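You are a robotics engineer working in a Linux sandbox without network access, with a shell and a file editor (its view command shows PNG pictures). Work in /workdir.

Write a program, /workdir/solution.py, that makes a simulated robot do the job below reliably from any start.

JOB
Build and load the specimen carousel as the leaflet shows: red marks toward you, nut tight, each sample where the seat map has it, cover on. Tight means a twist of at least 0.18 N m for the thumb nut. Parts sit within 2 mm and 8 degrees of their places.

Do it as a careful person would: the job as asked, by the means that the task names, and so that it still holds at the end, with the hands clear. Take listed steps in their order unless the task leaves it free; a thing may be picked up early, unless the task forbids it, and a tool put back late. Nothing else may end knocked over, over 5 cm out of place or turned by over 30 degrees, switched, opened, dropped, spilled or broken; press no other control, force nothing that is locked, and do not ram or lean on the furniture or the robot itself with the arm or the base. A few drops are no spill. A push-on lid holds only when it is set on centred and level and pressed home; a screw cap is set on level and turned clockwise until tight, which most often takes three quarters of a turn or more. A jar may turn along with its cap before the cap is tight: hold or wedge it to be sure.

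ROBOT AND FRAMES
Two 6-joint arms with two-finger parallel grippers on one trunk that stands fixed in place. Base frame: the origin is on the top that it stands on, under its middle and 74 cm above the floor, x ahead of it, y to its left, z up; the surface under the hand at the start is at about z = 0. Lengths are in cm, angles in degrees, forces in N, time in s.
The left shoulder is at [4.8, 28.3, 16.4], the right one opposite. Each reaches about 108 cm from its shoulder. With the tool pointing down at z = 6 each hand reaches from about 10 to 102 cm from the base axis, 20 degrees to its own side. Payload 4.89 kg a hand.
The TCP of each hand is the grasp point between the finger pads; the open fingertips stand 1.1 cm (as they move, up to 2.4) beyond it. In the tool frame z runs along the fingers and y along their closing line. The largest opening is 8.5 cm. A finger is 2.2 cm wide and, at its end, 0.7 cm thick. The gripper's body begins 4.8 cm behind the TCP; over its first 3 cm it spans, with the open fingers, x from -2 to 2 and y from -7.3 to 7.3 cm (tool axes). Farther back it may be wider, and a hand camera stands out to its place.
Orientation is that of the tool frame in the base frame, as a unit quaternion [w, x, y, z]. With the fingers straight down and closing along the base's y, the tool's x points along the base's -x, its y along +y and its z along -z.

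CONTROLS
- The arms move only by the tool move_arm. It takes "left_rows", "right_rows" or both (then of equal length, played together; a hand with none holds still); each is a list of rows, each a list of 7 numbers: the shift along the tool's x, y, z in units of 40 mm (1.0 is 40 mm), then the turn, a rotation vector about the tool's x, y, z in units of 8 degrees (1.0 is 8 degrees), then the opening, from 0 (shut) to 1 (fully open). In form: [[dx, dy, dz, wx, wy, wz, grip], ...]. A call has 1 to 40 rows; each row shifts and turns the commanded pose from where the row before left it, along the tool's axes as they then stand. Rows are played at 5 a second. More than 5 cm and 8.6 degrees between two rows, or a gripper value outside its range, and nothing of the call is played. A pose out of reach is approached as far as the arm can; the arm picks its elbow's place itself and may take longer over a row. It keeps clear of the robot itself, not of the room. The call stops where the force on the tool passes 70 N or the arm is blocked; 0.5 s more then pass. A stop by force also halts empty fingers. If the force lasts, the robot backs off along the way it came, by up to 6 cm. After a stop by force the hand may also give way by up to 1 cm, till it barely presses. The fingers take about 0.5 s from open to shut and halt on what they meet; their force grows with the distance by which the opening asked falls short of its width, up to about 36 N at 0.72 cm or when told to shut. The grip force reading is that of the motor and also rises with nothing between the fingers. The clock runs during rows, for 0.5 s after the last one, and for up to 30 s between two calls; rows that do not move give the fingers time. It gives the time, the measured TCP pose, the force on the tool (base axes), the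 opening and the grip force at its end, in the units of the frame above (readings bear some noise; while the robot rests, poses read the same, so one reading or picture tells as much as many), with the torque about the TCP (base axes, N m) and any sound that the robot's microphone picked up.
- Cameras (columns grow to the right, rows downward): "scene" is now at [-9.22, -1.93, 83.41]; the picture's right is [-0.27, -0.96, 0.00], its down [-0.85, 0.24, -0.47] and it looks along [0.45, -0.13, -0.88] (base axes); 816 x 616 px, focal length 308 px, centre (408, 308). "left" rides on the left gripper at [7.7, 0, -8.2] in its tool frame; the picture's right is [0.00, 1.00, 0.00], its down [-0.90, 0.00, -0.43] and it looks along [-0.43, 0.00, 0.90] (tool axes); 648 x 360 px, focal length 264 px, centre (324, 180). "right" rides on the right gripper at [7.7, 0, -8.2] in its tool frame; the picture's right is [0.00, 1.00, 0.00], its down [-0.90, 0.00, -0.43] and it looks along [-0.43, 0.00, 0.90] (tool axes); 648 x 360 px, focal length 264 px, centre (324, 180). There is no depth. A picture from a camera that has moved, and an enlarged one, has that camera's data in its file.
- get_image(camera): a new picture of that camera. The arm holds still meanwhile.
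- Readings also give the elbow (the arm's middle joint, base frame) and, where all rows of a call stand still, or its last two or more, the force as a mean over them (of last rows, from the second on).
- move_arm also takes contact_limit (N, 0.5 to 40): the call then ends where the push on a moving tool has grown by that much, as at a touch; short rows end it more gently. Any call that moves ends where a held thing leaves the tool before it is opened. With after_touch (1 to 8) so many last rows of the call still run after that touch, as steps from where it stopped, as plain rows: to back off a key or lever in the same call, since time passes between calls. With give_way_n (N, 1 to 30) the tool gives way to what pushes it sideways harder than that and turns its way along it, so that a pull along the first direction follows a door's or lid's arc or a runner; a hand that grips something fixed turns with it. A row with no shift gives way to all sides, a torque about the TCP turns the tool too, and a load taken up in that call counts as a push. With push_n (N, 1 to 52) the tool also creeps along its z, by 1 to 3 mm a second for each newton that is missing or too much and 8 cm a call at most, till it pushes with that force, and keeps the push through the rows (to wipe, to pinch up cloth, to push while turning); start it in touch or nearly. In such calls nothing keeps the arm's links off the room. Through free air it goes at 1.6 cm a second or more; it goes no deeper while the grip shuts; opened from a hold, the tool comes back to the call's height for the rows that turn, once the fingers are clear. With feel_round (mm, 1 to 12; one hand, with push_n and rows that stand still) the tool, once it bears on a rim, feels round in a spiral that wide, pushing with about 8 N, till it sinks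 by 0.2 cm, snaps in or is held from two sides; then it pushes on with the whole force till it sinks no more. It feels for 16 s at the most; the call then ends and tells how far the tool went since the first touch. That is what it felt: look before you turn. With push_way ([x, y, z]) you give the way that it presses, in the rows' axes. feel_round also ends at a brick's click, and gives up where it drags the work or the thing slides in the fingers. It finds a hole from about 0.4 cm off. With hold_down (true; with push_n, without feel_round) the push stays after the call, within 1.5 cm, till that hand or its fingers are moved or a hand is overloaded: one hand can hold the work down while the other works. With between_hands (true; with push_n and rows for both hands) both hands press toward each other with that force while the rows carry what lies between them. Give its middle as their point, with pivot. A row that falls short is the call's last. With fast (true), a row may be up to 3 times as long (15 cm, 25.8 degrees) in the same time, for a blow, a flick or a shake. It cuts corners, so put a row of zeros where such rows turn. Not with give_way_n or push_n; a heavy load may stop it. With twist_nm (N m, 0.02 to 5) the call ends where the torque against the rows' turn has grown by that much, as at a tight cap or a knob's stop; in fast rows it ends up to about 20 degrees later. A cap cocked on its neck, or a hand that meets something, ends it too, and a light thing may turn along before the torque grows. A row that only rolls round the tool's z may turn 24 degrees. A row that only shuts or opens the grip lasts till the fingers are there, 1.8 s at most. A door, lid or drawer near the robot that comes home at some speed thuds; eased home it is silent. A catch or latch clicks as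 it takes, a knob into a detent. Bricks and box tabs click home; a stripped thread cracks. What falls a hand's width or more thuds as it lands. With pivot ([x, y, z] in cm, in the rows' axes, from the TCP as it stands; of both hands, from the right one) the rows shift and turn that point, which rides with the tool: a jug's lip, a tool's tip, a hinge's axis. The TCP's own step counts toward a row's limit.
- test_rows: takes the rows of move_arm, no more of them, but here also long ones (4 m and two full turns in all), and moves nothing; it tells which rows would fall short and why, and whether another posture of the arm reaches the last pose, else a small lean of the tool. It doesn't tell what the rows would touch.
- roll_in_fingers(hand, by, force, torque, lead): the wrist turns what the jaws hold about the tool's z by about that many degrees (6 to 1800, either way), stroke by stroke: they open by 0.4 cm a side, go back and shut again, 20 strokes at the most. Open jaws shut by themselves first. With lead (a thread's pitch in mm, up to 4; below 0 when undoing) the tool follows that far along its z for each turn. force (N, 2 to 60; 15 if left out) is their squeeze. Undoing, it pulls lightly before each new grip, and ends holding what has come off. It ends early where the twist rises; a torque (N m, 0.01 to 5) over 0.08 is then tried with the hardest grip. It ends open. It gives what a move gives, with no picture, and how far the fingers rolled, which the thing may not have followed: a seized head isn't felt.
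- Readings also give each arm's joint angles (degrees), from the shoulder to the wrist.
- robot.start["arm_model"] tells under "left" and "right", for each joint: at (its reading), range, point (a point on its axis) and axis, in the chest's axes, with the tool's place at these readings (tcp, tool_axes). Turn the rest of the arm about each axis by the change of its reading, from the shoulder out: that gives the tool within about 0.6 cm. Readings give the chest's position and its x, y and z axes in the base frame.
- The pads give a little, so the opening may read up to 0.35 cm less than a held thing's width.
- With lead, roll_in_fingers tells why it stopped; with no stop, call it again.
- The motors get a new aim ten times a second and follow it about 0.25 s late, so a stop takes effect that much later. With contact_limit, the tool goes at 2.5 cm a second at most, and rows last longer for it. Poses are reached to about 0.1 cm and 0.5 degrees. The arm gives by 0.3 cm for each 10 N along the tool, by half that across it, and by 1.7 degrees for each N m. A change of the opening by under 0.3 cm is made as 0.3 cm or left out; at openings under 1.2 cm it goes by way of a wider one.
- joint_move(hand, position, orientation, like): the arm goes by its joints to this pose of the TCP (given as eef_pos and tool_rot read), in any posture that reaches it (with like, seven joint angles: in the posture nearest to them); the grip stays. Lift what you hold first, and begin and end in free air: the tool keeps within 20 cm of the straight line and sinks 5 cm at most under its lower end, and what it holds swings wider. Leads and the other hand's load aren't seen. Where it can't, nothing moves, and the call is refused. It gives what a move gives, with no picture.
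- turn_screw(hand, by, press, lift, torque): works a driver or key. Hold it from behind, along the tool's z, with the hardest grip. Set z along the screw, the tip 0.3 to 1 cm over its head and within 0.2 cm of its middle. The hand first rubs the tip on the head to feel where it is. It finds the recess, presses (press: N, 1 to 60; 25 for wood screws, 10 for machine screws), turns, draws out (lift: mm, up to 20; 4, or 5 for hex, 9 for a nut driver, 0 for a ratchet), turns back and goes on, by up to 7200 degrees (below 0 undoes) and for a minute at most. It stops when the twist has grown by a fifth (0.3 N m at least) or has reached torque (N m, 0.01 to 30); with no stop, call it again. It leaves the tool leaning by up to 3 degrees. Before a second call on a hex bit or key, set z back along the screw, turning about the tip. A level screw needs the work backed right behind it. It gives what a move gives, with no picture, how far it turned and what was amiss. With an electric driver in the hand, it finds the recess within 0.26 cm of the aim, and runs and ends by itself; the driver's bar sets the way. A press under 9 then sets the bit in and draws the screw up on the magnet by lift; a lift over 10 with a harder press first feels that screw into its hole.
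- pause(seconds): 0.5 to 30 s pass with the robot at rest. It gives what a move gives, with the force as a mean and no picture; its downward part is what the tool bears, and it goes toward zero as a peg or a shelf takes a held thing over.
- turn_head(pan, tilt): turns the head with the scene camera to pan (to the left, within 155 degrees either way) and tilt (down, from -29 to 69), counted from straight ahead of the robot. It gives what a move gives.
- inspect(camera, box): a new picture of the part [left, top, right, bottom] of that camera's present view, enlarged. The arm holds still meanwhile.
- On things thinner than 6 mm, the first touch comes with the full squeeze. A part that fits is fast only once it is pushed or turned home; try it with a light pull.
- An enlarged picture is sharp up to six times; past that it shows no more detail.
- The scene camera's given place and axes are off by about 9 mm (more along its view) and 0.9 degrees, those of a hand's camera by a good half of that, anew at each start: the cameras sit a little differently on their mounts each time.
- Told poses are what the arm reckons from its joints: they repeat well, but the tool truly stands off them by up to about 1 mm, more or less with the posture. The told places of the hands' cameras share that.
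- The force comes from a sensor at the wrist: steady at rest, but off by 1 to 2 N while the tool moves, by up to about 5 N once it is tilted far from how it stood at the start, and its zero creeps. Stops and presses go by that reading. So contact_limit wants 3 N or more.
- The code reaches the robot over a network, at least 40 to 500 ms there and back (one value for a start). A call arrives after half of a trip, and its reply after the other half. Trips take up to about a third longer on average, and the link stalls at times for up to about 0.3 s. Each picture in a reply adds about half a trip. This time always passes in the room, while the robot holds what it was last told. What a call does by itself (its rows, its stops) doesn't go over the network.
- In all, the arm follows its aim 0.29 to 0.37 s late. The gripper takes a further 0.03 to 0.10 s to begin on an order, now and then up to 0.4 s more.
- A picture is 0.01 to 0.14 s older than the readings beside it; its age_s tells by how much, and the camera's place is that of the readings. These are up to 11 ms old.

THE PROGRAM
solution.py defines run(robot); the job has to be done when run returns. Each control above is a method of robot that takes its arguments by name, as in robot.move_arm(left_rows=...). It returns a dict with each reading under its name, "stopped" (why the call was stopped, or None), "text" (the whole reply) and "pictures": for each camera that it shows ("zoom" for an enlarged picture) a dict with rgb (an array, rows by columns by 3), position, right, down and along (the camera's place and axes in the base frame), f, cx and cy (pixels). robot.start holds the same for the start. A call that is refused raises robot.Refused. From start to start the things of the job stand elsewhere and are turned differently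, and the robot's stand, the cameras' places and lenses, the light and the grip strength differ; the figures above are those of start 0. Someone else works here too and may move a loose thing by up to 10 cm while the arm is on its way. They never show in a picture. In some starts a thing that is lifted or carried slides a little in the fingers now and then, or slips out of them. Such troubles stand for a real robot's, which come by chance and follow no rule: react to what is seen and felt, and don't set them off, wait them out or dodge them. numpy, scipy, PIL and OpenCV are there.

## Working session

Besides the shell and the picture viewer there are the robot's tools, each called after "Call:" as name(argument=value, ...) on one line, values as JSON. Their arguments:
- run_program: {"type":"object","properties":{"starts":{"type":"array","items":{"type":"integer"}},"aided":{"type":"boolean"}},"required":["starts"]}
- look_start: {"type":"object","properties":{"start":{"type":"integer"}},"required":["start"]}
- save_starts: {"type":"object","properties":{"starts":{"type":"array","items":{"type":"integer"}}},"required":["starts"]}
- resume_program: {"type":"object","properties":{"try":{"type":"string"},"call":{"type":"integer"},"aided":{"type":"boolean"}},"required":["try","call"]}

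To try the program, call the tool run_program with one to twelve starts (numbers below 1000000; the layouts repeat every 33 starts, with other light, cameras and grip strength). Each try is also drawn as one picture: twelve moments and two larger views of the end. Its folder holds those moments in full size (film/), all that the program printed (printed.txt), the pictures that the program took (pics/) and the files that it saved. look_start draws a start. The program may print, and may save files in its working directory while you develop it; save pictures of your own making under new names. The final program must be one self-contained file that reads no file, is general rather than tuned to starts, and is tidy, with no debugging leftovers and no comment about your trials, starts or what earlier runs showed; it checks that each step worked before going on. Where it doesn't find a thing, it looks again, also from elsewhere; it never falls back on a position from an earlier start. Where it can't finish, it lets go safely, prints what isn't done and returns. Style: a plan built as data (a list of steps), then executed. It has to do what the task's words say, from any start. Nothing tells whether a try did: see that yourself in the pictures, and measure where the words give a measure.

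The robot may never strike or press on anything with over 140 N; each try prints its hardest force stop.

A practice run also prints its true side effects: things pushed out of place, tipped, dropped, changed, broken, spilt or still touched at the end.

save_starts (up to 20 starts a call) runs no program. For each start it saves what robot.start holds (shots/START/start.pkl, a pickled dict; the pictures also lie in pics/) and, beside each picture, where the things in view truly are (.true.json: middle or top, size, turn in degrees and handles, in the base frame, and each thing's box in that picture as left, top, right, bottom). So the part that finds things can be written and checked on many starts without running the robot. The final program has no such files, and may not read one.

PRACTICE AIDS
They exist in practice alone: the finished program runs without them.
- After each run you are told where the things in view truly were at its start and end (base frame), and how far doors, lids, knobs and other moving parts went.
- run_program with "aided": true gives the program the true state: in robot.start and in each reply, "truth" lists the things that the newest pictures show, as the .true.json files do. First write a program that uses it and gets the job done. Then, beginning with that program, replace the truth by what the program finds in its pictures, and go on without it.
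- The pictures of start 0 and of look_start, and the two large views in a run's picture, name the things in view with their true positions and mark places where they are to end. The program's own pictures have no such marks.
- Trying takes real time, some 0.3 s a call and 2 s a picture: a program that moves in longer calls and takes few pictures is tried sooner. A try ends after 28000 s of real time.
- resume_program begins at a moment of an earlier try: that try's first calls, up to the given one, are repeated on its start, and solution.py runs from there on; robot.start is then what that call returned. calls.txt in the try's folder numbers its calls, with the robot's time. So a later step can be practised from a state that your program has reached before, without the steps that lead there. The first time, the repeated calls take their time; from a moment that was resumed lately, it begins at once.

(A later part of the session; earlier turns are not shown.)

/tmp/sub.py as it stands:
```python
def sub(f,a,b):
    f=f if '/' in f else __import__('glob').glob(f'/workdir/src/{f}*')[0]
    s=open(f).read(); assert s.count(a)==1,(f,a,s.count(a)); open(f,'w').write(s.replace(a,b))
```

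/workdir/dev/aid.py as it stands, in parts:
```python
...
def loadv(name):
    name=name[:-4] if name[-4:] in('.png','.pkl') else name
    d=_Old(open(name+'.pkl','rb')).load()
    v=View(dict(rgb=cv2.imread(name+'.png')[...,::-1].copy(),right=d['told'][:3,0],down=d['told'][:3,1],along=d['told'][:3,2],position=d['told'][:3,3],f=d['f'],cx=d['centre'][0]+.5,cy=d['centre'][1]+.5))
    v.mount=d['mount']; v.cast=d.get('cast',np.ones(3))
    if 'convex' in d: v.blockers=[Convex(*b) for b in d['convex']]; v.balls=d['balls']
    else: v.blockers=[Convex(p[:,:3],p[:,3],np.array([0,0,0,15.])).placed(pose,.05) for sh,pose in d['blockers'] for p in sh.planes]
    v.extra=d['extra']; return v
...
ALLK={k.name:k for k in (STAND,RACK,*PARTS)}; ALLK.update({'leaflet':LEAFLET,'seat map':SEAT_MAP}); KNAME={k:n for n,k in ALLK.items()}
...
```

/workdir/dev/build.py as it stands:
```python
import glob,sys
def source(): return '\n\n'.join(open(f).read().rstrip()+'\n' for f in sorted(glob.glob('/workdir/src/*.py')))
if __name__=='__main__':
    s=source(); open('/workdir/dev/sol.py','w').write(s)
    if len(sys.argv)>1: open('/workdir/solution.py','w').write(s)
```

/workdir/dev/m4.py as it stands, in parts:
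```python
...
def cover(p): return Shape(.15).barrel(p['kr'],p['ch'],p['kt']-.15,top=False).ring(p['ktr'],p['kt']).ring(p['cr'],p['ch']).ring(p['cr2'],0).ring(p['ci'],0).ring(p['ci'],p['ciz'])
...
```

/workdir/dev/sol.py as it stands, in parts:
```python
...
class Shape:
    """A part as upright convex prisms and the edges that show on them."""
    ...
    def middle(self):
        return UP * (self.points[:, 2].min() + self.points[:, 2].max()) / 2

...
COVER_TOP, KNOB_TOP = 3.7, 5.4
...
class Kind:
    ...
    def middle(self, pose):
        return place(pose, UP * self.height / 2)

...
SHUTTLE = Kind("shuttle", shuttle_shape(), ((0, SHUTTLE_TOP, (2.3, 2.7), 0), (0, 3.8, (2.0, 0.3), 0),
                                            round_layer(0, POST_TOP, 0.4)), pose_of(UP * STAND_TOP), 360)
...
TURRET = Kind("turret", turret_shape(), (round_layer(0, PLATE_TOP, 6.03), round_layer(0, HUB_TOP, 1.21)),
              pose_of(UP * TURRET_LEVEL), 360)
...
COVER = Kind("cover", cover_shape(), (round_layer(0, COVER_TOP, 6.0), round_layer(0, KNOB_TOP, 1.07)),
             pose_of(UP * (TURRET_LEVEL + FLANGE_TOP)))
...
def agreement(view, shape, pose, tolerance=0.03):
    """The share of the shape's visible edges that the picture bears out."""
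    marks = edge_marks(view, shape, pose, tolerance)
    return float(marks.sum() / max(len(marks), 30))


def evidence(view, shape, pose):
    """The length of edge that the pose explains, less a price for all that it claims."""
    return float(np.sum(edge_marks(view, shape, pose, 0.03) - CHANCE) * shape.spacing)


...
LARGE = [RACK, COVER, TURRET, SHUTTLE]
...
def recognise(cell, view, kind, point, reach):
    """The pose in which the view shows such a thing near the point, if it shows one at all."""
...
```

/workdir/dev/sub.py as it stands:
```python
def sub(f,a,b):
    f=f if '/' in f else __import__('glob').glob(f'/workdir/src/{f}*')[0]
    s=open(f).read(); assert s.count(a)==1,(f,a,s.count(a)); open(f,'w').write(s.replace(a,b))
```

View /tmp/m0.png

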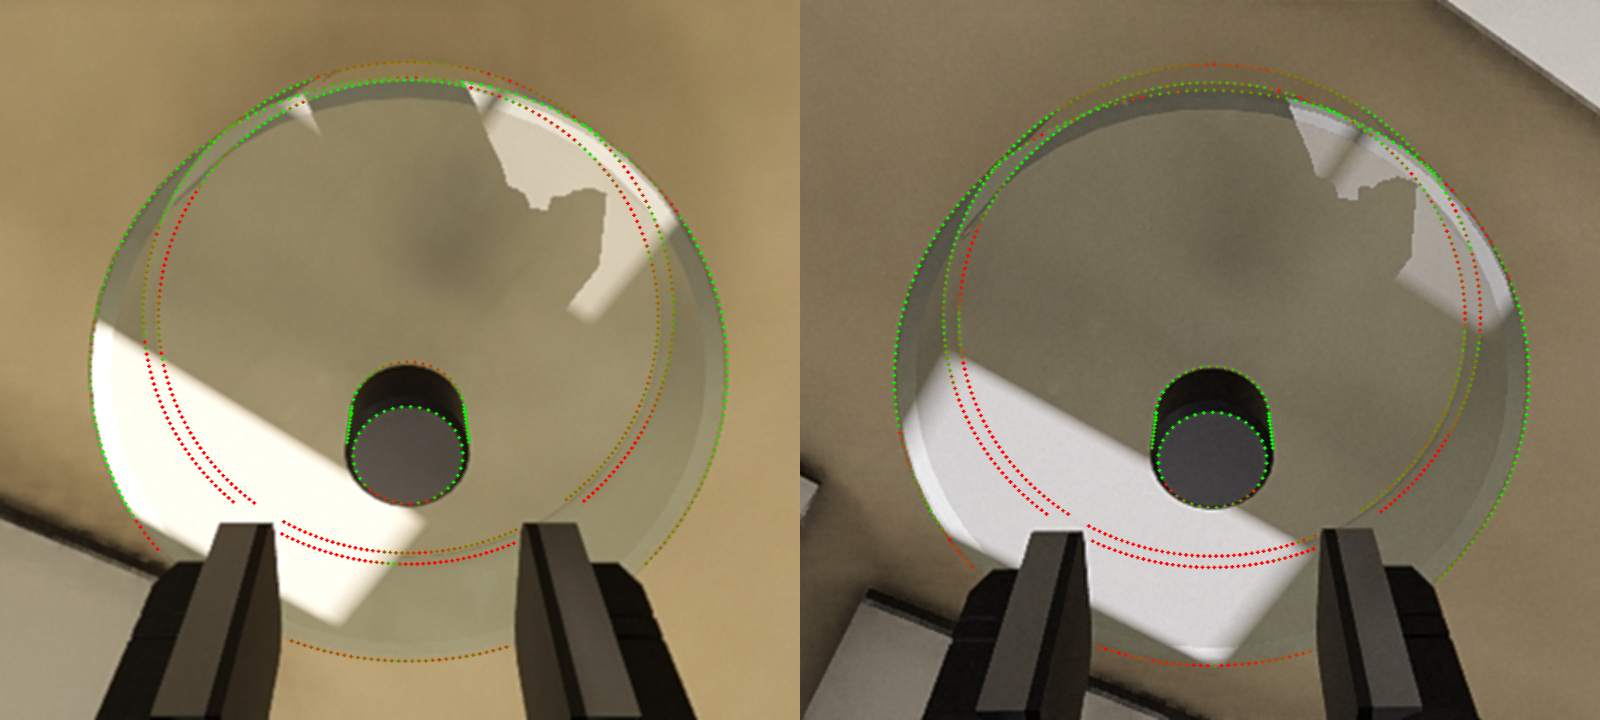

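```bash
cd /workdir/dev; export OMP_NUM_THREADS=1 OPENBLAS_NUM_THREADS=1; python3 - <<'E'
from dbg import *
V=[(f,loadv(f)) for f in sorted(glob.glob('/workdir/runs/03[023]*/v*_?cover.pkl'))]; V=[(f[-10],v) for f,v in V if v.extra['pose'] is not None]
def ring(r,z): return Shape(.15).ring(r,z)
for tag in 'ehm':
    print(tag,sum(t==tag for t,v in V))
    for r,z in ((6,3.7),(6,0),(5.66,0),(5.66,3.7),(5.66,3.5),(5.66,3.4),(5.6,3.5),(5.72,3.5),(5.72,3.4),(5.66,3.3),(5.8,0)):
        print('  ',r,z,np.round(np.mean([agreement(v,ring(r,z),v.extra['pose']) for t,v in V if t==tag]),2),end=';')
    print()
E
```

```text
e 11
   6 3.7 0.66;   6 0 0.39;   5.66 0 0.52;   5.66 3.7 0.31;   5.66 3.5 0.59;   5.66 3.4 0.54;   5.6 3.5 0.27;   5.72 3.5 0.22;   5.72 3.4 0.35;   5.66 3.3 0.39;   5.8 0 0.23;
h 11
   6 3.7 0.79;   6 0 0.51;   5.66 0 0.62;   5.66 3.7 0.35;   5.66 3.5 0.61;   5.66 3.4 0.57;   5.6 3.5 0.29;   5.72 3.5 0.18;   5.72 3.4 0.28;   5.66 3.3 0.38;   5.8 0 0.27;
m 11
   6 3.7 0.69;   6 0 0.75;   5.66 0 0.61;   5.66 3.7 0.34;   5.66 3.5 0.62;   5.66 3.4 0.59;   5.6 3.5 0.29;   5.72 3.5 0.18;   5.72 3.4 0.31;   5.66 3.3 0.42;   5.8 0 0.4;
```

```bash
cd /workdir/dev; export OMP_NUM_THREADS=1 OPENBLAS_NUM_THREADS=1; python3 - <<'E'
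from sub import sub
sub('20','return shape.ring(6.0, COVER_TOP).ring(6.0, 0).ring(5.66, 0)','return shape.ring(6.0, COVER_TOP).ring(5.66, COVER_TOP - 0.23).ring(6.0, 0).ring(5.66, 0)')
E
python3 - <<'E'
from dbg import *
for f in sorted(glob.glob('/workdir/runs/03[023]*/v*_e[cts][ouh]*.pkl')):
    v=loadv(f); e=v.extra; k=ALLK[e['kind']]
    if k not in LARGE or (k is SHUTTLE and e['pose'] is not None): continue
    o=[]
    for kk in ([k] if k is SHUTTLE else [COVER,TURRET]):
        p=recognise(None,v,kk,kk.middle(e['guess']),1.0); o.append(f"{kk.name} {agreement(v,kk.shape,p):.2f} {evidence(v,kk.shape,p):.0f}")
    print(f[14:-4],'GONE' if e['pose'] is None else '',o)
E
```

```text
030_start40/v031_eturret  ['cover 0.22 -21', 'turret 0.65 34']
030_start40/v109_ecover  ['cover 0.53 17', 'turret 0.20 -30']
032_start35/v044_eturret  ['cover 0.22 -22', 'turret 0.80 59']
032_start35/v104_ecover GONE ['cover 0.05 -52', 'turret 0.08 -51']
032_start35/v106_ecover  ['cover 0.64 36', 'turret 0.20 -31']
032_start36/v039_eturret  ['cover 0.26 -17', 'turret 0.72 44']
032_start36/v106_ecover  ['cover 0.59 27', 'turret 0.17 -36']
032_start37/v036_eturret  ['cover 0.21 -24', 'turret 0.62 31']
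032_start37/v103_ecover  ['cover 0.56 23', 'turret 0.19 -35']
032_start39/v021_eshuttle GONE ['shuttle 0.15 -9']
032_start39/v031_eturret  ['cover 0.27 -17', 'turret 0.68 39']
032_start39/v091_ecover  ['cover 0.51 16', 'turret 0.18 -35']
032_start43/v028_eturret  ['cover 0.24 -21', 'turret 0.74 51']
032_start44/v039_eturret GONE ['cover 0.04 -48', 'turret 0.09 -47']
032_start44/v041_eturret  ['cover 0.25 -19', 'turret 0.61 30']
032_start44/v105_ecover  ['cover 0.56 23', 'turret 0.17 -37']
033_start47/v032_eturret  ['cover 0.21 -23', 'turret 0.73 48']
033_start47/v035_eturret  ['cover 0.21 -23', 'turret 0.76 50']
033_start47/v094_ecover  ['cover 0.55 21', 'turret 0.18 -34']
033_start49/v036_eturret  ['cover 0.22 -21', 'turret 0.74 46']
033_start49/v095_ecover  ['cover 0.49 12', 'turret 0.18 -35']
033_start53/v125_ecover GONE ['cover 0.27 -12', 'turret 0.85 42']
033_start55/v041_eturret  ['cover 0.26 -18', 'turret 0.67 39']
033_start55/v149_ecover  ['cover 0.53 19', 'turret 0.20 -32']
033_start56/v034_eturret  ['cover 0.17 -27', 'turret 0.73 49']
033_start56/v094_ecover  ['cover 0.58 25', 'turret 0.23 -27']
033_start76/v031_eturret  ['cover 0.23 -21', 'turret 0.75 49']
033_start76/v090_ecover  ['cover 0.62 32', 'turret 0.23 -27']
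```

```bash
cd /workdir; ls; wc -l src/*.py
```

```text
dev
pics
runs
shots
solution.py
src
start0
    14 src/00_head.py
   193 src/10_geom.py
   229 src/20_shapes.py
   240 src/30_view.py
   158 src/40_arm.py
   110 src/45_route.py
   111 src/50_hand.py
   110 src/55_cell.py
   124 src/65_plan_view.py
   179 src/70_find.py
    61 src/75_survey.py
   264 src/80_moves.py
   257 src/85_skills.py
    84 src/90_plan.py
  2134 total
```

```bash
cd /workdir; cat src/70_find.py
```

```text
# ---------------------------------------------------------------- finding the things

LARGE = [RACK, COVER, TURRET, SHUTTLE]
CLEAR_FIT, FAIR_FIT, SURE_FIT, WORST_FIT = 0.42, 0.5, 0.66, 2.2
TURRET_MARKS = turret_marks()


def is_flat(pose):
    return abs(pose[2, 2]) > 0.985


def settle(view, kind, pose, reach=0.15, rise=0.001):
    """The pose fitted to the view; rise is how far its height may be off."""
    swing = (0.01, 0.01, 15 if kind.period else 0.01) if is_flat(pose) else (15, 15, 15)
    return fit(view, kind.shape, pose, reach, (1, 1, rise), swing)


def floor_at(cell, point, kind):
    """The height of what lies under the point, and whether that has holes for a sample's pin."""
    tops = [(solid.top, thing in (RACK, TURRET))
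            for thing, pose in cell.where.items() if thing in (STAND, *LARGE) and thing is not kind
            for solid in thing.solids(pose) if solid.distance(np.array([[*point[:2], solid.pose[2, 3]]]))[0] < 0]
    return max(tops, default=(0.0, False))


def on_floor(cell, view, kind, pose):
    """The pose moved along the line of sight to the floor that suits its apparent size best."""
    free = settle(view, kind, pose, rise=0.7)
    sight, foot = kind.middle(free) - view.eye, kind.outside(free)[:, 2].min()
    options = []
    for level, holed in {floor_at(cell, view.eye + sight * share, kind) for share in np.linspace(0.6, 1.3, 36)}:
        for sunk in (0.0, 0.8) if holed and kind.is_sample and tilt_of(free) < 5 else (0.0,):
            slid = shifted(free, sight * (level - sunk - foot) / sight[2])
            supported = abs(floor_at(cell, kind.middle(slid), kind)[0] - level) < 0.05
            options.append((abs(level - sunk - foot) + 0.8 * (not supported) - 0.3 * sunk, slid))
    return settle(view, kind, min(options, key=lambda option: option[0])[1], 0.08)


def indexed(view, turret):
    """The turret's pose, turned by whole seats till its marks are where the picture has them."""
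    return max(spun(turret, 36), key=lambda turned: agreement(view, TURRET_MARKS, turned, 0.04))


def recognise(cell, view, kind, point, reach):
    """The pose in which the view shows such a thing near the point, if it shows one at all."""
    floor = max(0.0, point[2] - kind.height / 2)
    rough = [search(view, kind.shape, [kind.laid(rotation, point, floor) for rotation in rotations], reach, 0.08)
             for rotations in kind.rests]
    pose = max((settle(view, kind, pose, 0.2, 0.3 if kind in SMALL else 0.001) for pose in rough),
               key=lambda pose: evidence(view, kind.shape, pose))
    return on_floor(cell, view, kind, pose) if kind in SMALL else indexed(view, pose) if kind is TURRET else pose


def colour_of(view, kind, pose):
    """The colour of a small thing's top, or of a sample's crystal; None where that is hidden."""
    rings = ((0.45, SAMPLE_TOP), (0.45, SAMPLE_TOP - 0.4)) if kind.is_sample else ((0.8, kind.height),)
    points = place(pose, np.vstack([np.c_[circle(radius, 16), np.full(16, z)] for radius, z in rings]))
    shown = view.behind(kind.shape.blockers(pose, 0.08)[:2] * kind.is_sample).shows(points)
    return np.median(view.colours(points[shown], 1.5), axis=0) / view.cast if shown.sum() >= 6 else None


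def colour_misfit(colour, kind):
    """About 1 where the colour is as far from the kind's own as the light can make it. Metal may be bright or dark."""
    if colour is None:
        return 0.6
    both = np.array([colour, kind.colour], float)
    levels = both.max(1) + 20
    seen, own = both @ np.exp(2j * np.pi * np.arange(3) / 3) / levels
    hue, shade = np.angle(seen / own) * math.sqrt(abs(seen * own)), math.log(levels[0] / levels[1])
    return math.hypot(hue / 0.12, (abs(seen) - abs(own)) / 0.25, shade / (1.1 if kind in (CUP, SLEEVE) else 0.55))


def shows_hole(view, pose):
    """Whether a sample's top is dark in the middle, as the cup's is; None where the top doesn't show."""
    inner, outer = (place(pose, np.c_[circle(radius, 12), np.full(12, SAMPLE_TOP)]) for radius in (0.1, 0.45))
    if unit(view.eye - inner[0]) @ pose[:3, 2] < 0.35 or not view.shows(inner).all():
        return None
    return bool(np.median(view.colours(inner)) < 0.65 * np.median(view.colours(outer)))


class Finding:
    """A small thing in a view: for each kind that it might be, its pose and how badly it would fit."""

    def __init__(self, cell, view, point, reach):
        shapes = {kind.shape: kind for kind in SMALL}
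        poses = {shape: recognise(cell, view, kind, point, reach) for shape, kind in shapes.items()}
        weights = {shape: evidence(view, shape, pose) for shape, pose in poses.items()}
        best = max(weights, key=weights.get)
        self.clarity, self.middle = agreement(view, best, poses[best]), shapes[best].middle(poses[best])
        colour = colour_of(view, shapes[best], poses[best])
        hole = shows_hole(view, poses[best]) if shapes[best].is_sample else None
        self.poses = {kind: poses[kind.shape] for kind in SMALL}
        self.misfits = {kind: 0.5 * (weights[best] - weights[kind.shape]) + 6 * max(0.0, 0.6 - self.clarity)
                        + colour_misfit(colour, kind) + 1.2 * (hole is (kind is not CUP)) for kind in SMALL}


def sure_ones(findings):
    return [finding for finding in findings if finding.clarity > SURE_FIT]


def names_for(cell, findings):
    """Names the findings and the known loose things anew, no name twice: for each kind its pose and its misfits."""
    kinds = [kind for kind in SMALL if kind not in cell.mounted]
    things = [(finding.poses, finding.misfits, None) for finding in findings]
    things += [(dict.fromkeys(kinds, cell.where[kind]), cell.misfits[kind], kind) for kind in kinds if kind in cell.where]
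    table = np.array([[misfits[kind] - 0.2 * (kind is name) + 0.3 * (name is not None) for _, misfits, name in things]
                      for kind in kinds]).reshape(len(kinds), len(things))
    return {kinds[row]: (things[column][0][kinds[row]], things[column][1])
            for row, column in zip(*linear_sum_assignment(np.minimum(table, WORST_FIT))) if table[row, column] < WORST_FIT}


def take_note(cell, findings):
    named = names_for(cell, findings)
    for kind in cell.loose():
        if kind in SMALL:
            cell.lose(kind)
    for kind, (pose, misfits) in named.items():
        cell.where[kind], cell.misfits[kind] = pose, misfits


def sight_large(cell, hand, plan, kinds):
    for kind in kinds:
        for score, point in plan.spots(kind.shape, 180 * (kind in (RACK, SHUTTLE)), 0.0, 2):
            outside = kind.hull[:, :3] + point * [1, 1, 0]
            if score > 0.17 and kind not in cell.where and plan.view.shows(outside).mean() > 0.6:
                view = cell.look_at(hand, grid(point, [kind.radius] * 2, kind.radius, point[2]).reshape(-1, 3))
                pose = recognise(cell, view, kind, point, 0.8)
                if agreement(view, kind.shape, pose) > CLEAR_FIT:
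                    cell.where[kind] = pose
                    plan.erase(kind.shape, pose)


def sight_small(cell, hand, plan, findings):
    """Enlarges whatever small thing the plan shows anew, and adds it to the findings."""
    view = plan.view
    spots = plan.spots(SMALL_THING, 0, 0.0, 14)
    for kind in (STAND, COVER) if cell.mounted[:3] != PARTS[:3] else (TURRET, COVER):
        if kind in cell.where:
            spots += [spot for spot in plan.spots(SMALL_THING, 0, cell.where[kind][2, 3] + 3.5 * (kind is not TURRET), 14)
                      if gap(spot[1], cell.where[kind][:3, 3]) < 6]
    for score, point in sorted(spots, key=lambda spot: -spot[0]):
        known = [kind.middle(pose) for kind, pose in cell.where.items() if kind in SMALL]
        known = np.array([view.eye + 99 * UP, *known, *(finding.middle for finding in sure_ones(findings))])
        beside = segment_gaps(known, view.eye, 1.5 * point - 0.5 * view.eye).min() < 1.5
        if score > 0.2 and not beside and view.resolves(point + np.c_[circle(1.2, 6), np.zeros(6)]).all():
            finding = Finding(cell, cell.look_at(hand, point, 2.0), point - 0.6 * UP, 1.2)
            if finding.clarity > FAIR_FIT and view.shows(finding.middle)[0] and cdist([finding.middle], known).min() > 1.4:
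                alike = [other for other in findings if gap(other.middle, finding.middle) < 1.4]
                findings[:] = [other for other in findings if other not in alike]
                findings.append(max([finding, *alike], key=lambda other: other.clarity))


def explore(cell, around, spread):
    """Looks over the table from place after place, the likeliest first, till nothing is missing."""
    stand = cell.where[STAND]
    area = work_area(stand, 2).reshape(-1, 3) + UP
    area = area[solid_gaps(cell.solids(), np.c_[area + 2 * UP, np.zeros(len(area))] + [0, 0, 4.5, 0]) > 0]
    belief = (1 + np.sum(((area - around)[:, :2] / spread) ** 2, 1)) ** -2.0
    nearness = np.exp(-0.5 * (cdist(area, area) / 14) ** 2)
    dice, findings, eyes = np.random.default_rng(cell.setbacks), [], []
    for _ in range(20):
        patch = belief * nearness[np.argmax(nearness @ belief)]
        points = area[dice.choice(len(area), 120, p=patch / patch.sum())]
        hand = cell.face(points, 34, taken=[eye for eye in eyes if gap(eye, points.mean(0)) < 25])
        view = cell.furnished(hand, hand.picture())
        plan = Plan(view, work_area(stand, PLAN_STEP))
        for kind in set(cell.where) - set(BOARDS):
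            plan.erase(kind.shape, cell.where[kind])
        sight_large(cell, hand, plan, [kind for kind in LARGE if kind in cell.missing()])
        if set(cell.missing()) & set(SMALL):
            sight_small(cell, hand, plan, findings)
        if not set(cell.missing()) - set(SMALL) and not set(SMALL) - {*cell.mounted, *names_for(cell, sure_ones(findings))}:
            findings = sure_ones(findings)
            break
        eyes.append(view.eye)
        belief *= np.where(view.resolves(area), 0.08, 1 - 0.4 * patch / patch.max())
    take_note(cell, findings)
    if cell.missing():
        raise Trouble("not to be found: " + ", ".join(kind.name for kind in cell.missing()))
```

```bash
cd /workdir; cat src/85_skills.py src/90_plan.py
```

```text
# ---------------------------------------------------------------- looking closely

def close_view(cell, hand, kind, pose, border):
    """An enlarged view of the thing, with the other things and the hand's load in the way."""
    things = [(other, at) for other, at in cell.where.items() if other is not kind and other not in BOARDS]
    things += [(hand.held, hand.pose @ hand.hold)] if hand.held not in (None, kind) else []
    view = cell.look_at(hand, kind.outside(pose), border)
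    return view.behind([body for other, at in things for body in other.shape.blockers(at)])


def refine(view, kind, pose, reach, lean):
    """The pose fitted in height too; lean is how far it may have tipped."""
    spin = 10 if kind.period else lean
    pose = fit(view, kind.shape, pose, reach, (1, 1, 0.001), (0.01, 0.01, spin))
    return fit(view, kind.shape, pose, 0.12, (1, 1, 0.3), (lean, lean, spin))


def measure(cell, hand, kind, guess, lean=0.01):
    """The thing's pose near the guess, or None where the picture doesn't bear one out."""
    view = close_view(cell, hand, kind, guess, 0.6)
    starts = guess, search(view, kind.shape, [guess], 0.6, 0.05)
    pose = max((refine(view, kind, start, reach, lean) for start, reach in zip(starts, (0.25, 0.1))),
               key=lambda pose: evidence(view, kind.shape, pose))
    return pose if agreement(view, kind.shape, pose) > CLEAR_FIT else None


def measure_hold(cell, hand):
    """Finds how the load sits in the fingers: it may have slid down or swung about their closing line."""
    kind, guess = hand.held, hand.pose @ hand.hold
    view = close_view(cell, hand, kind, guess, 0.8)
    tips = place(hand.pose, UP * finger_length(hand.width))
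    starts = [guess] + [
        search(view, kind.shape, [lifted(swung(guess, tips, turn(hand.pose[:3, 1], swing)), -slid)
                                  for swing in swings for slid in (0, 0.3, 0.6)], 0.5, 0.05)
        for swings in ((-3, 0, 3), (-28, -21, -14, -7), (7, 14, 21, 28))]
    poses = [fit(view, kind.shape, start, 0.15, (1, 1, 1), (10, 10, 10)) for start in starts]
    pose = max(poses, key=lambda pose: evidence(view, kind.shape, pose))
    if agreement(view, kind.shape, pose) < CLEAR_FIT:
        raise Trouble(f"the {kind.name} doesn't show in the fingers")
    hand.hold = inverse(hand.pose) @ pose


def spun_like(pose, like, period):
    """Of the poses that look the same, the one that is turned most like the other."""
    between = like[:3, :3].T @ pose[:3, :3]
    spin = math.degrees(math.atan2(between[1, 0] - between[0, 1], between[0, 0] + between[1, 1]))
    return pose @ upright((0, 0, 0), (wrap(spin, period) if period else 0) - spin)


def examine(cell, hand, kind):
    """Brings what is known of a loose part up to date; it may have been moved, or taken for another."""
    before = cell.where[kind]
    middle, view = kind.middle(before), close_view(cell, hand, kind, before, 1.2)
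    cell.lose(kind)
    if kind in SMALL:
        finding = Finding(cell, view, middle, 0.7)
        take_note(cell, [finding] * (finding.clarity > FAIR_FIT))
        return
    pose = settle(view, kind, before, 0.3)
    if cell.setbacks or agreement(view, kind.shape, pose) < CLEAR_FIT:
        pose = recognise(cell, view, kind, middle, 1.0)
    if agreement(view, kind.shape, pose) > CLEAR_FIT:
        cell.where[kind] = indexed(view, pose) if kind is TURRET else pose


def is_near(kind, pose, other, shift, swing):
    angle = np.linalg.norm(turn_vector(pose[:3, :3].T @ other[:3, :3]))
    return np.linalg.norm(kind.middle(pose) - kind.middle(other)) < shift and angle < swing


# ---------------------------------------------------------------- handling the parts

NUT_PITCH, NUT_TORQUE = 1.25, 0.25


def pick(cell, move):
    """Takes the part and lifts it; False if it turns out to lie otherwise than the move was planned for."""
    hand, kind, grip = move.hand, move.kind, move.grip
    planned = cell.where[kind]
    hand.opening = grip.width + grip.spare
    ahead = [planned @ grip.tool, move.place.pose @ grip.tool]
    hidden = clearances(cell.solids([kind]), ahead[:1], SIGHT_LINE)[0] < -0.3
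    if hidden:
        cell.face(kind.outside(planned), 17 + kind.radius, [hand])
    else:
        cell.travel(hand, backed(ahead[0], HOVER), ahead)
    examine(cell, hand, kind)
    if kind not in cell.where:
        return False
    seen = spun_like(cell.where[kind], planned, kind.period if move.place.onto or kind not in SMALL else 0)
    if not is_near(kind, seen, planned, 0.5, 7 if tilt_of(planned) < 20 else 14):
        return False
    tool = seen @ grip.tool
    if hidden:
        cell.travel(hand, backed(tool, HOVER), ahead)
    hand.move(backed(tool, HOVER - 1))
    shallow = lowest_of(tool, finger_balls(grip.width)) < floor_at(cell, kind.middle(seen), kind)[0] + 0.15
    hand.move(lifted(tool, -0.2 if shallow else -0.05 * min(cell.setbacks, 3)), 0.5, contact_limit=8)
    if np.linalg.norm(hand.pose[:3, 3] - tool[:3, 3]) > 0.35:
        raise Trouble(f"the fingers met something on their way to the {kind.name}")
    hand.set_opening(0)
    if abs(hand.width - grip.width) > grip.play:
        raise Trouble(f"the fingers shut to {hand.width:.1f} cm on the {kind.name}")
    hand.held, hand.hold = kind, inverse(hand.pose) @ seen
    del cell.where[kind]
    on_carousel = gap(tool[:3, 3], cell.where[STAND][:3, 3]) < 2
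    if not hand.move(lifted(hand.pose, FITS[kind].above if on_carousel else 1.5), 0.5, contact_limit=30):
        let_go(cell, hand, hand.force[2])
        raise Trouble(f"the {kind.name} didn't come up with the hand")
    return True


def lower(hand, tool, force):
    """Goes down toward the pose till the tool bears that force, and tells how far above the pose it is then."""
    hand.move(lifted(tool, -0.35), 0.3, contact_limit=force)
    return hand.pose[2, 3] - tool[2, 3]


def let_go(cell, hand, unloaded):
    """Eases off till the tool bears about what it did when unloaded, then opens the fingers and draws them away."""
    ease = 0.03 * (hand.force[2] - unloaded - 2)
    if ease > 0.1:
        hand.move(lifted(hand.pose, ease))
    cell.where[hand.held], hand.held = hand.pose @ hand.hold, None
    hand.set_opening(hand.width + SPARE_TO_LET_GO)
    hand.move(backed(hand.pose, 3), 1.5)


def as_seen(cell, hand, spot):
    """The place as this camera sees it from here, going by the part that takes the load up."""
    known = cell.where[spot.onto]
    seen = measure(cell, hand, spot.onto, known)
    if seen is None:
        if spot.onto is RACK:
            cell.lose(RACK)
        raise Trouble(f"the {spot.onto.name} doesn't show where it should")
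    pose = seen @ inverse(known) @ spot.pose
    return Place(pose, spot.floor + pose[2, 3] - spot.pose[2, 3], spot.onto)


def engage(cell, hand, spot):
    """Lowers the load till it has gone in; gives its place as seen, and the force from before it touched."""
    kind, fit = hand.held, FITS[hand.held]
    for _ in range(3):
        unloaded = hand.force[2]
        measure_hold(cell, hand)
        seen, grip = as_seen(cell, hand, spot), Grip(inverse(hand.hold), hand.width)
        tool, drop = seen.pose @ grip.tool, drop_of(seen, grip)
        room = clearances(cell.solids(), [lifted(spot.pose @ grip.tool, drop + 0.2)], grip.fingers(0.3))[0]
        if drop > HIGHEST_DROP + 0.1 or room < 0 or lean_of(tool) > (STEEPEST_LEAN + 8 if spot.onto is RACK else fit.lean):
            raise Trouble(f"the {kind.name} sits badly in the fingers")
        if fit.aside or not is_near(kind, hand.pose @ hand.hold, lifted(seen.pose, fit.above), 1, 4):
            hand.move(lifted(tool, fit.above))
        for height in (0.6, 0.25):
            hand.move(lifted(tool, fit.entry + height))
        height = lower(hand, lifted(tool, drop), 10) + drop
        for options in ({}, {"feel_round": 3}) if kind is not NUT and spot.onto is not RACK else ():
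            if height > max(fit.engaged * bool(options), drop + 0.15):
                hand.press(15, **options)
                height = hand.pose[2, 3] - tool[2, 3]
        if height <= max(fit.engaged, drop + 0.15):
            return seen.pose, unloaded
        hand.move(lifted(hand.pose, fit.above - height + 0.3), 1.0)
        hand.move(lookout(kind, spot, tool))
    raise Trouble(f"the {kind.name} doesn't go in")


def screw_down(cell, hand):
    cell.where[NUT], hand.held = hand.pose @ hand.hold, None
    for _ in range(5):
        hand.read(hand.robot.roll_in_fingers(hand=hand.side, by=720, force=20, torque=NUT_TORQUE, lead=NUT_PITCH))
        hand.opening = hand.width
        if hand.width < FITS[NUT].width:
            raise Trouble("the thumb nut isn't between the fingers")
        if "torque asked" in (hand.stopped or ""):
            hand.move(backed(hand.pose, 3), 1.5)
            return
    raise Trouble("the thumb nut doesn't come tight")


def sits_at(cell, hand, kind, seat, seen, play=0.2):
    """Whether the picture shows the part at its seat, which this camera sees at seen. Notes where the part is."""
    pose = measure(cell, hand, kind, seen, 3)
    if pose is None:
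        return False
    miss, sight = kind.middle(pose) - kind.middle(seen), unit(kind.middle(seen) - hand.view_from(hand.pose).eye)
    if kind in SMALL:
        miss -= 0.7 * (miss @ sight) * sight
    pose = seat @ inverse(seen) @ pose
    sits = np.linalg.norm(miss) < play and tilt_of(pose) < 5 and is_near(kind, spun_like(pose, seat, kind.period), seat, 1, 7.5)
    cell.where[kind] = spun_like(seat, pose, 0) if sits else pose
    return sits


def sits_on_second_look(cell, hand, kind, spot):
    hand = cell.face(kind.outside(spot.pose), 16 + kind.radius, taken=[hand.view_from(hand.pose).eye])
    return sits_at(cell, hand, kind, spot.pose, as_seen(cell, hand, spot).pose)


def put(cell, hand, spot):
    kind, tool = hand.held, spot.pose @ inverse(hand.hold)
    cell.travel(hand, lookout(kind, spot, tool), [tool])
    if spot.onto is None:
        unloaded = hand.force[2]
        lower(hand, tool, 4)
        let_go(cell, hand, unloaded)
        return
    seen, unloaded = engage(cell, hand, spot)
    if kind is NUT:
        screw_down(cell, hand)
    else:
        let_go(cell, hand, unloaded)
    if not (sits_at(cell, hand, kind, spot.pose, seen) or sits_on_second_look(cell, hand, kind, spot)):
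        raise Trouble(f"the {kind.name} doesn't sit right")
    if spot.onto is not RACK:
        cell.mounted.append(kind)


def set_down(cell, hand):
    """Sets aside a load that is still in the hand: upright if that can be done, else as it hangs."""
    kind, places_for = hand.held, asides(cell, hand.held, hand.pose[:3, 3])
    for lay in (None, 0) if cell.setbacks < 4 else (0,):
        grip = Grip(inverse(hand.hold), hand.width, lay=lay)
        _, spot = best_place(cell, hand, kind, grip, places_for(grip), hand.joints)
        if spot:
            put(cell, hand, spot)
            return
    raise Trouble(f"no place to set the {kind.name} down")


def recover(cell):
    """After a setback: notes a lost load, opens empty fingers, and lifts a hand that is down among the things."""
    for hand in cell.hands:
        if hand.held and hand.width < 0.7:
            cell.last_seen[hand.held], hand.held = hand.pose[:3, 3], None
        if hand.held is None and hand.opening == 0:
            hand.set_opening(max(SURVEY_OPENING, hand.width + SPARE_TO_LET_GO))
        if cell.space(hand).room([hand.pose]) < 1:
            hand.move(lifted(hand.pose, 4), 1.0, contact_limit=30)


def work_on(cell, kind, done, next_move):
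    """Moves the part, and whatever stands in its way, till done() holds."""
    for _ in range(14):
        loaded = [hand for hand in cell.hands if hand.held]
        if loaded:
            set_down(cell, loaded[0])
        elif cell.missing():
            explore(cell, cell.last_seen[cell.missing()[0]], (9, 9))
        elif done():
            return
        elif (move := next_move(cell, kind)) is None:
            examine(cell, cell.face(kind.outside(cell.where[kind]), 20 + kind.radius), kind)
            raise Trouble(f"no way to grip the {kind.name}")
        elif pick(cell, move):
            put(cell, move.hand, move.place)
    raise Trouble(f"the {kind.name} can't be brought to its place")
# ---------------------------------------------------------------- the plan

MOST_SETBACKS = 8


def clear_stand(cell):
    """Sets aside the parts that the turret would cover."""
    for kind in PARTS[PARTS.index(TURRET) + 1:]:
        work_on(cell, kind, lambda: not would_be_covered(cell, kind), move_aside)


def mount(cell, kind):
    work_on(cell, kind, lambda: kind in cell.mounted, move_toward_seat)


def check_seats(cell):
    """Looks at every sample once more, and seats anew any that has been disturbed."""
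    for kind in SAMPLES:
        mount(cell, kind)
    hand = cell.face(TURRET.outside(cell.where[TURRET]), 19)
    spots = {kind: Place(cell.where[kind], 0.0, TURRET) for kind in SAMPLES}
    error = as_seen(cell, hand, Place(cell.where[TURRET], 0.0, TURRET)).pose - cell.where[TURRET]
    doubtful = [kind for kind, spot in spots.items()
                if not sits_at(cell, hand, kind, spot.pose, shifted(spot.pose, error[:3, 3]), 0.3)]
    cell.mounted = [kind for kind in cell.mounted if kind not in doubtful]
    for kind in doubtful:
        if not sits_on_second_look(cell, hand, kind, spots[kind]):
            raise Trouble(f"the {kind.name} isn't in its seat")
        cell.mounted.append(kind)


def withdraw(cell):
    for hand in cell.hands:
        if hand.pose[2, 3] < 26:
            cell.reach(hand, lifted(hand.pose, 26 - hand.pose[2, 3])) or hand.move(backed(hand.pose, 5), contact_limit=15)


PLAN = [
    ("find the stand", survey),
    ("find the parts", find_parts),
    ("clear the stand", clear_stand),
    ("put the shuttle on the dowels", mount, SHUTTLE),
    ("put the sleeve on the post", mount, SLEEVE),
    ("put the turret on the post", mount, TURRET),
    ("screw the thumb nut tight", mount, NUT),
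    *((f"put the {kind.name} in seat {seat}", mount, kind) for seat, kind in enumerate(SAMPLES, 1)),
    ("check the seats", check_seats),
    ("put the cover on", mount, COVER),
    ("take the hands clear", withdraw),
]


def carry_out(cell, action, *arguments):
    """Does one step, and takes it up again after each setback; tells whether it came to its end."""
    for cell.setbacks in range(MOST_SETBACKS):
        try:
            if cell.setbacks:
                recover(cell)
            action(cell, *arguments)
            return True
        except cell.troubles as trouble:
            print(f"Setback: {trouble}")
    return False


def give_up(cell):
    """Sets down whatever is held and takes the hands clear, as far as that can be done."""
    with suppress(*cell.troubles):
        recover(cell)
        for hand in cell.hands:
            if hand.held:
                set_down(cell, hand)
    with suppress(*cell.troubles):
        withdraw(cell)


def run(robot):
    cell = Cell(robot)
    for index, (name, *step) in enumerate(PLAN):
        if not carry_out(cell, *step):
            give_up(cell)
            print("Not done: " + "; ".join(name for name, *_ in PLAN[index:]))
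            return
        print(f"Done: {name}")
```

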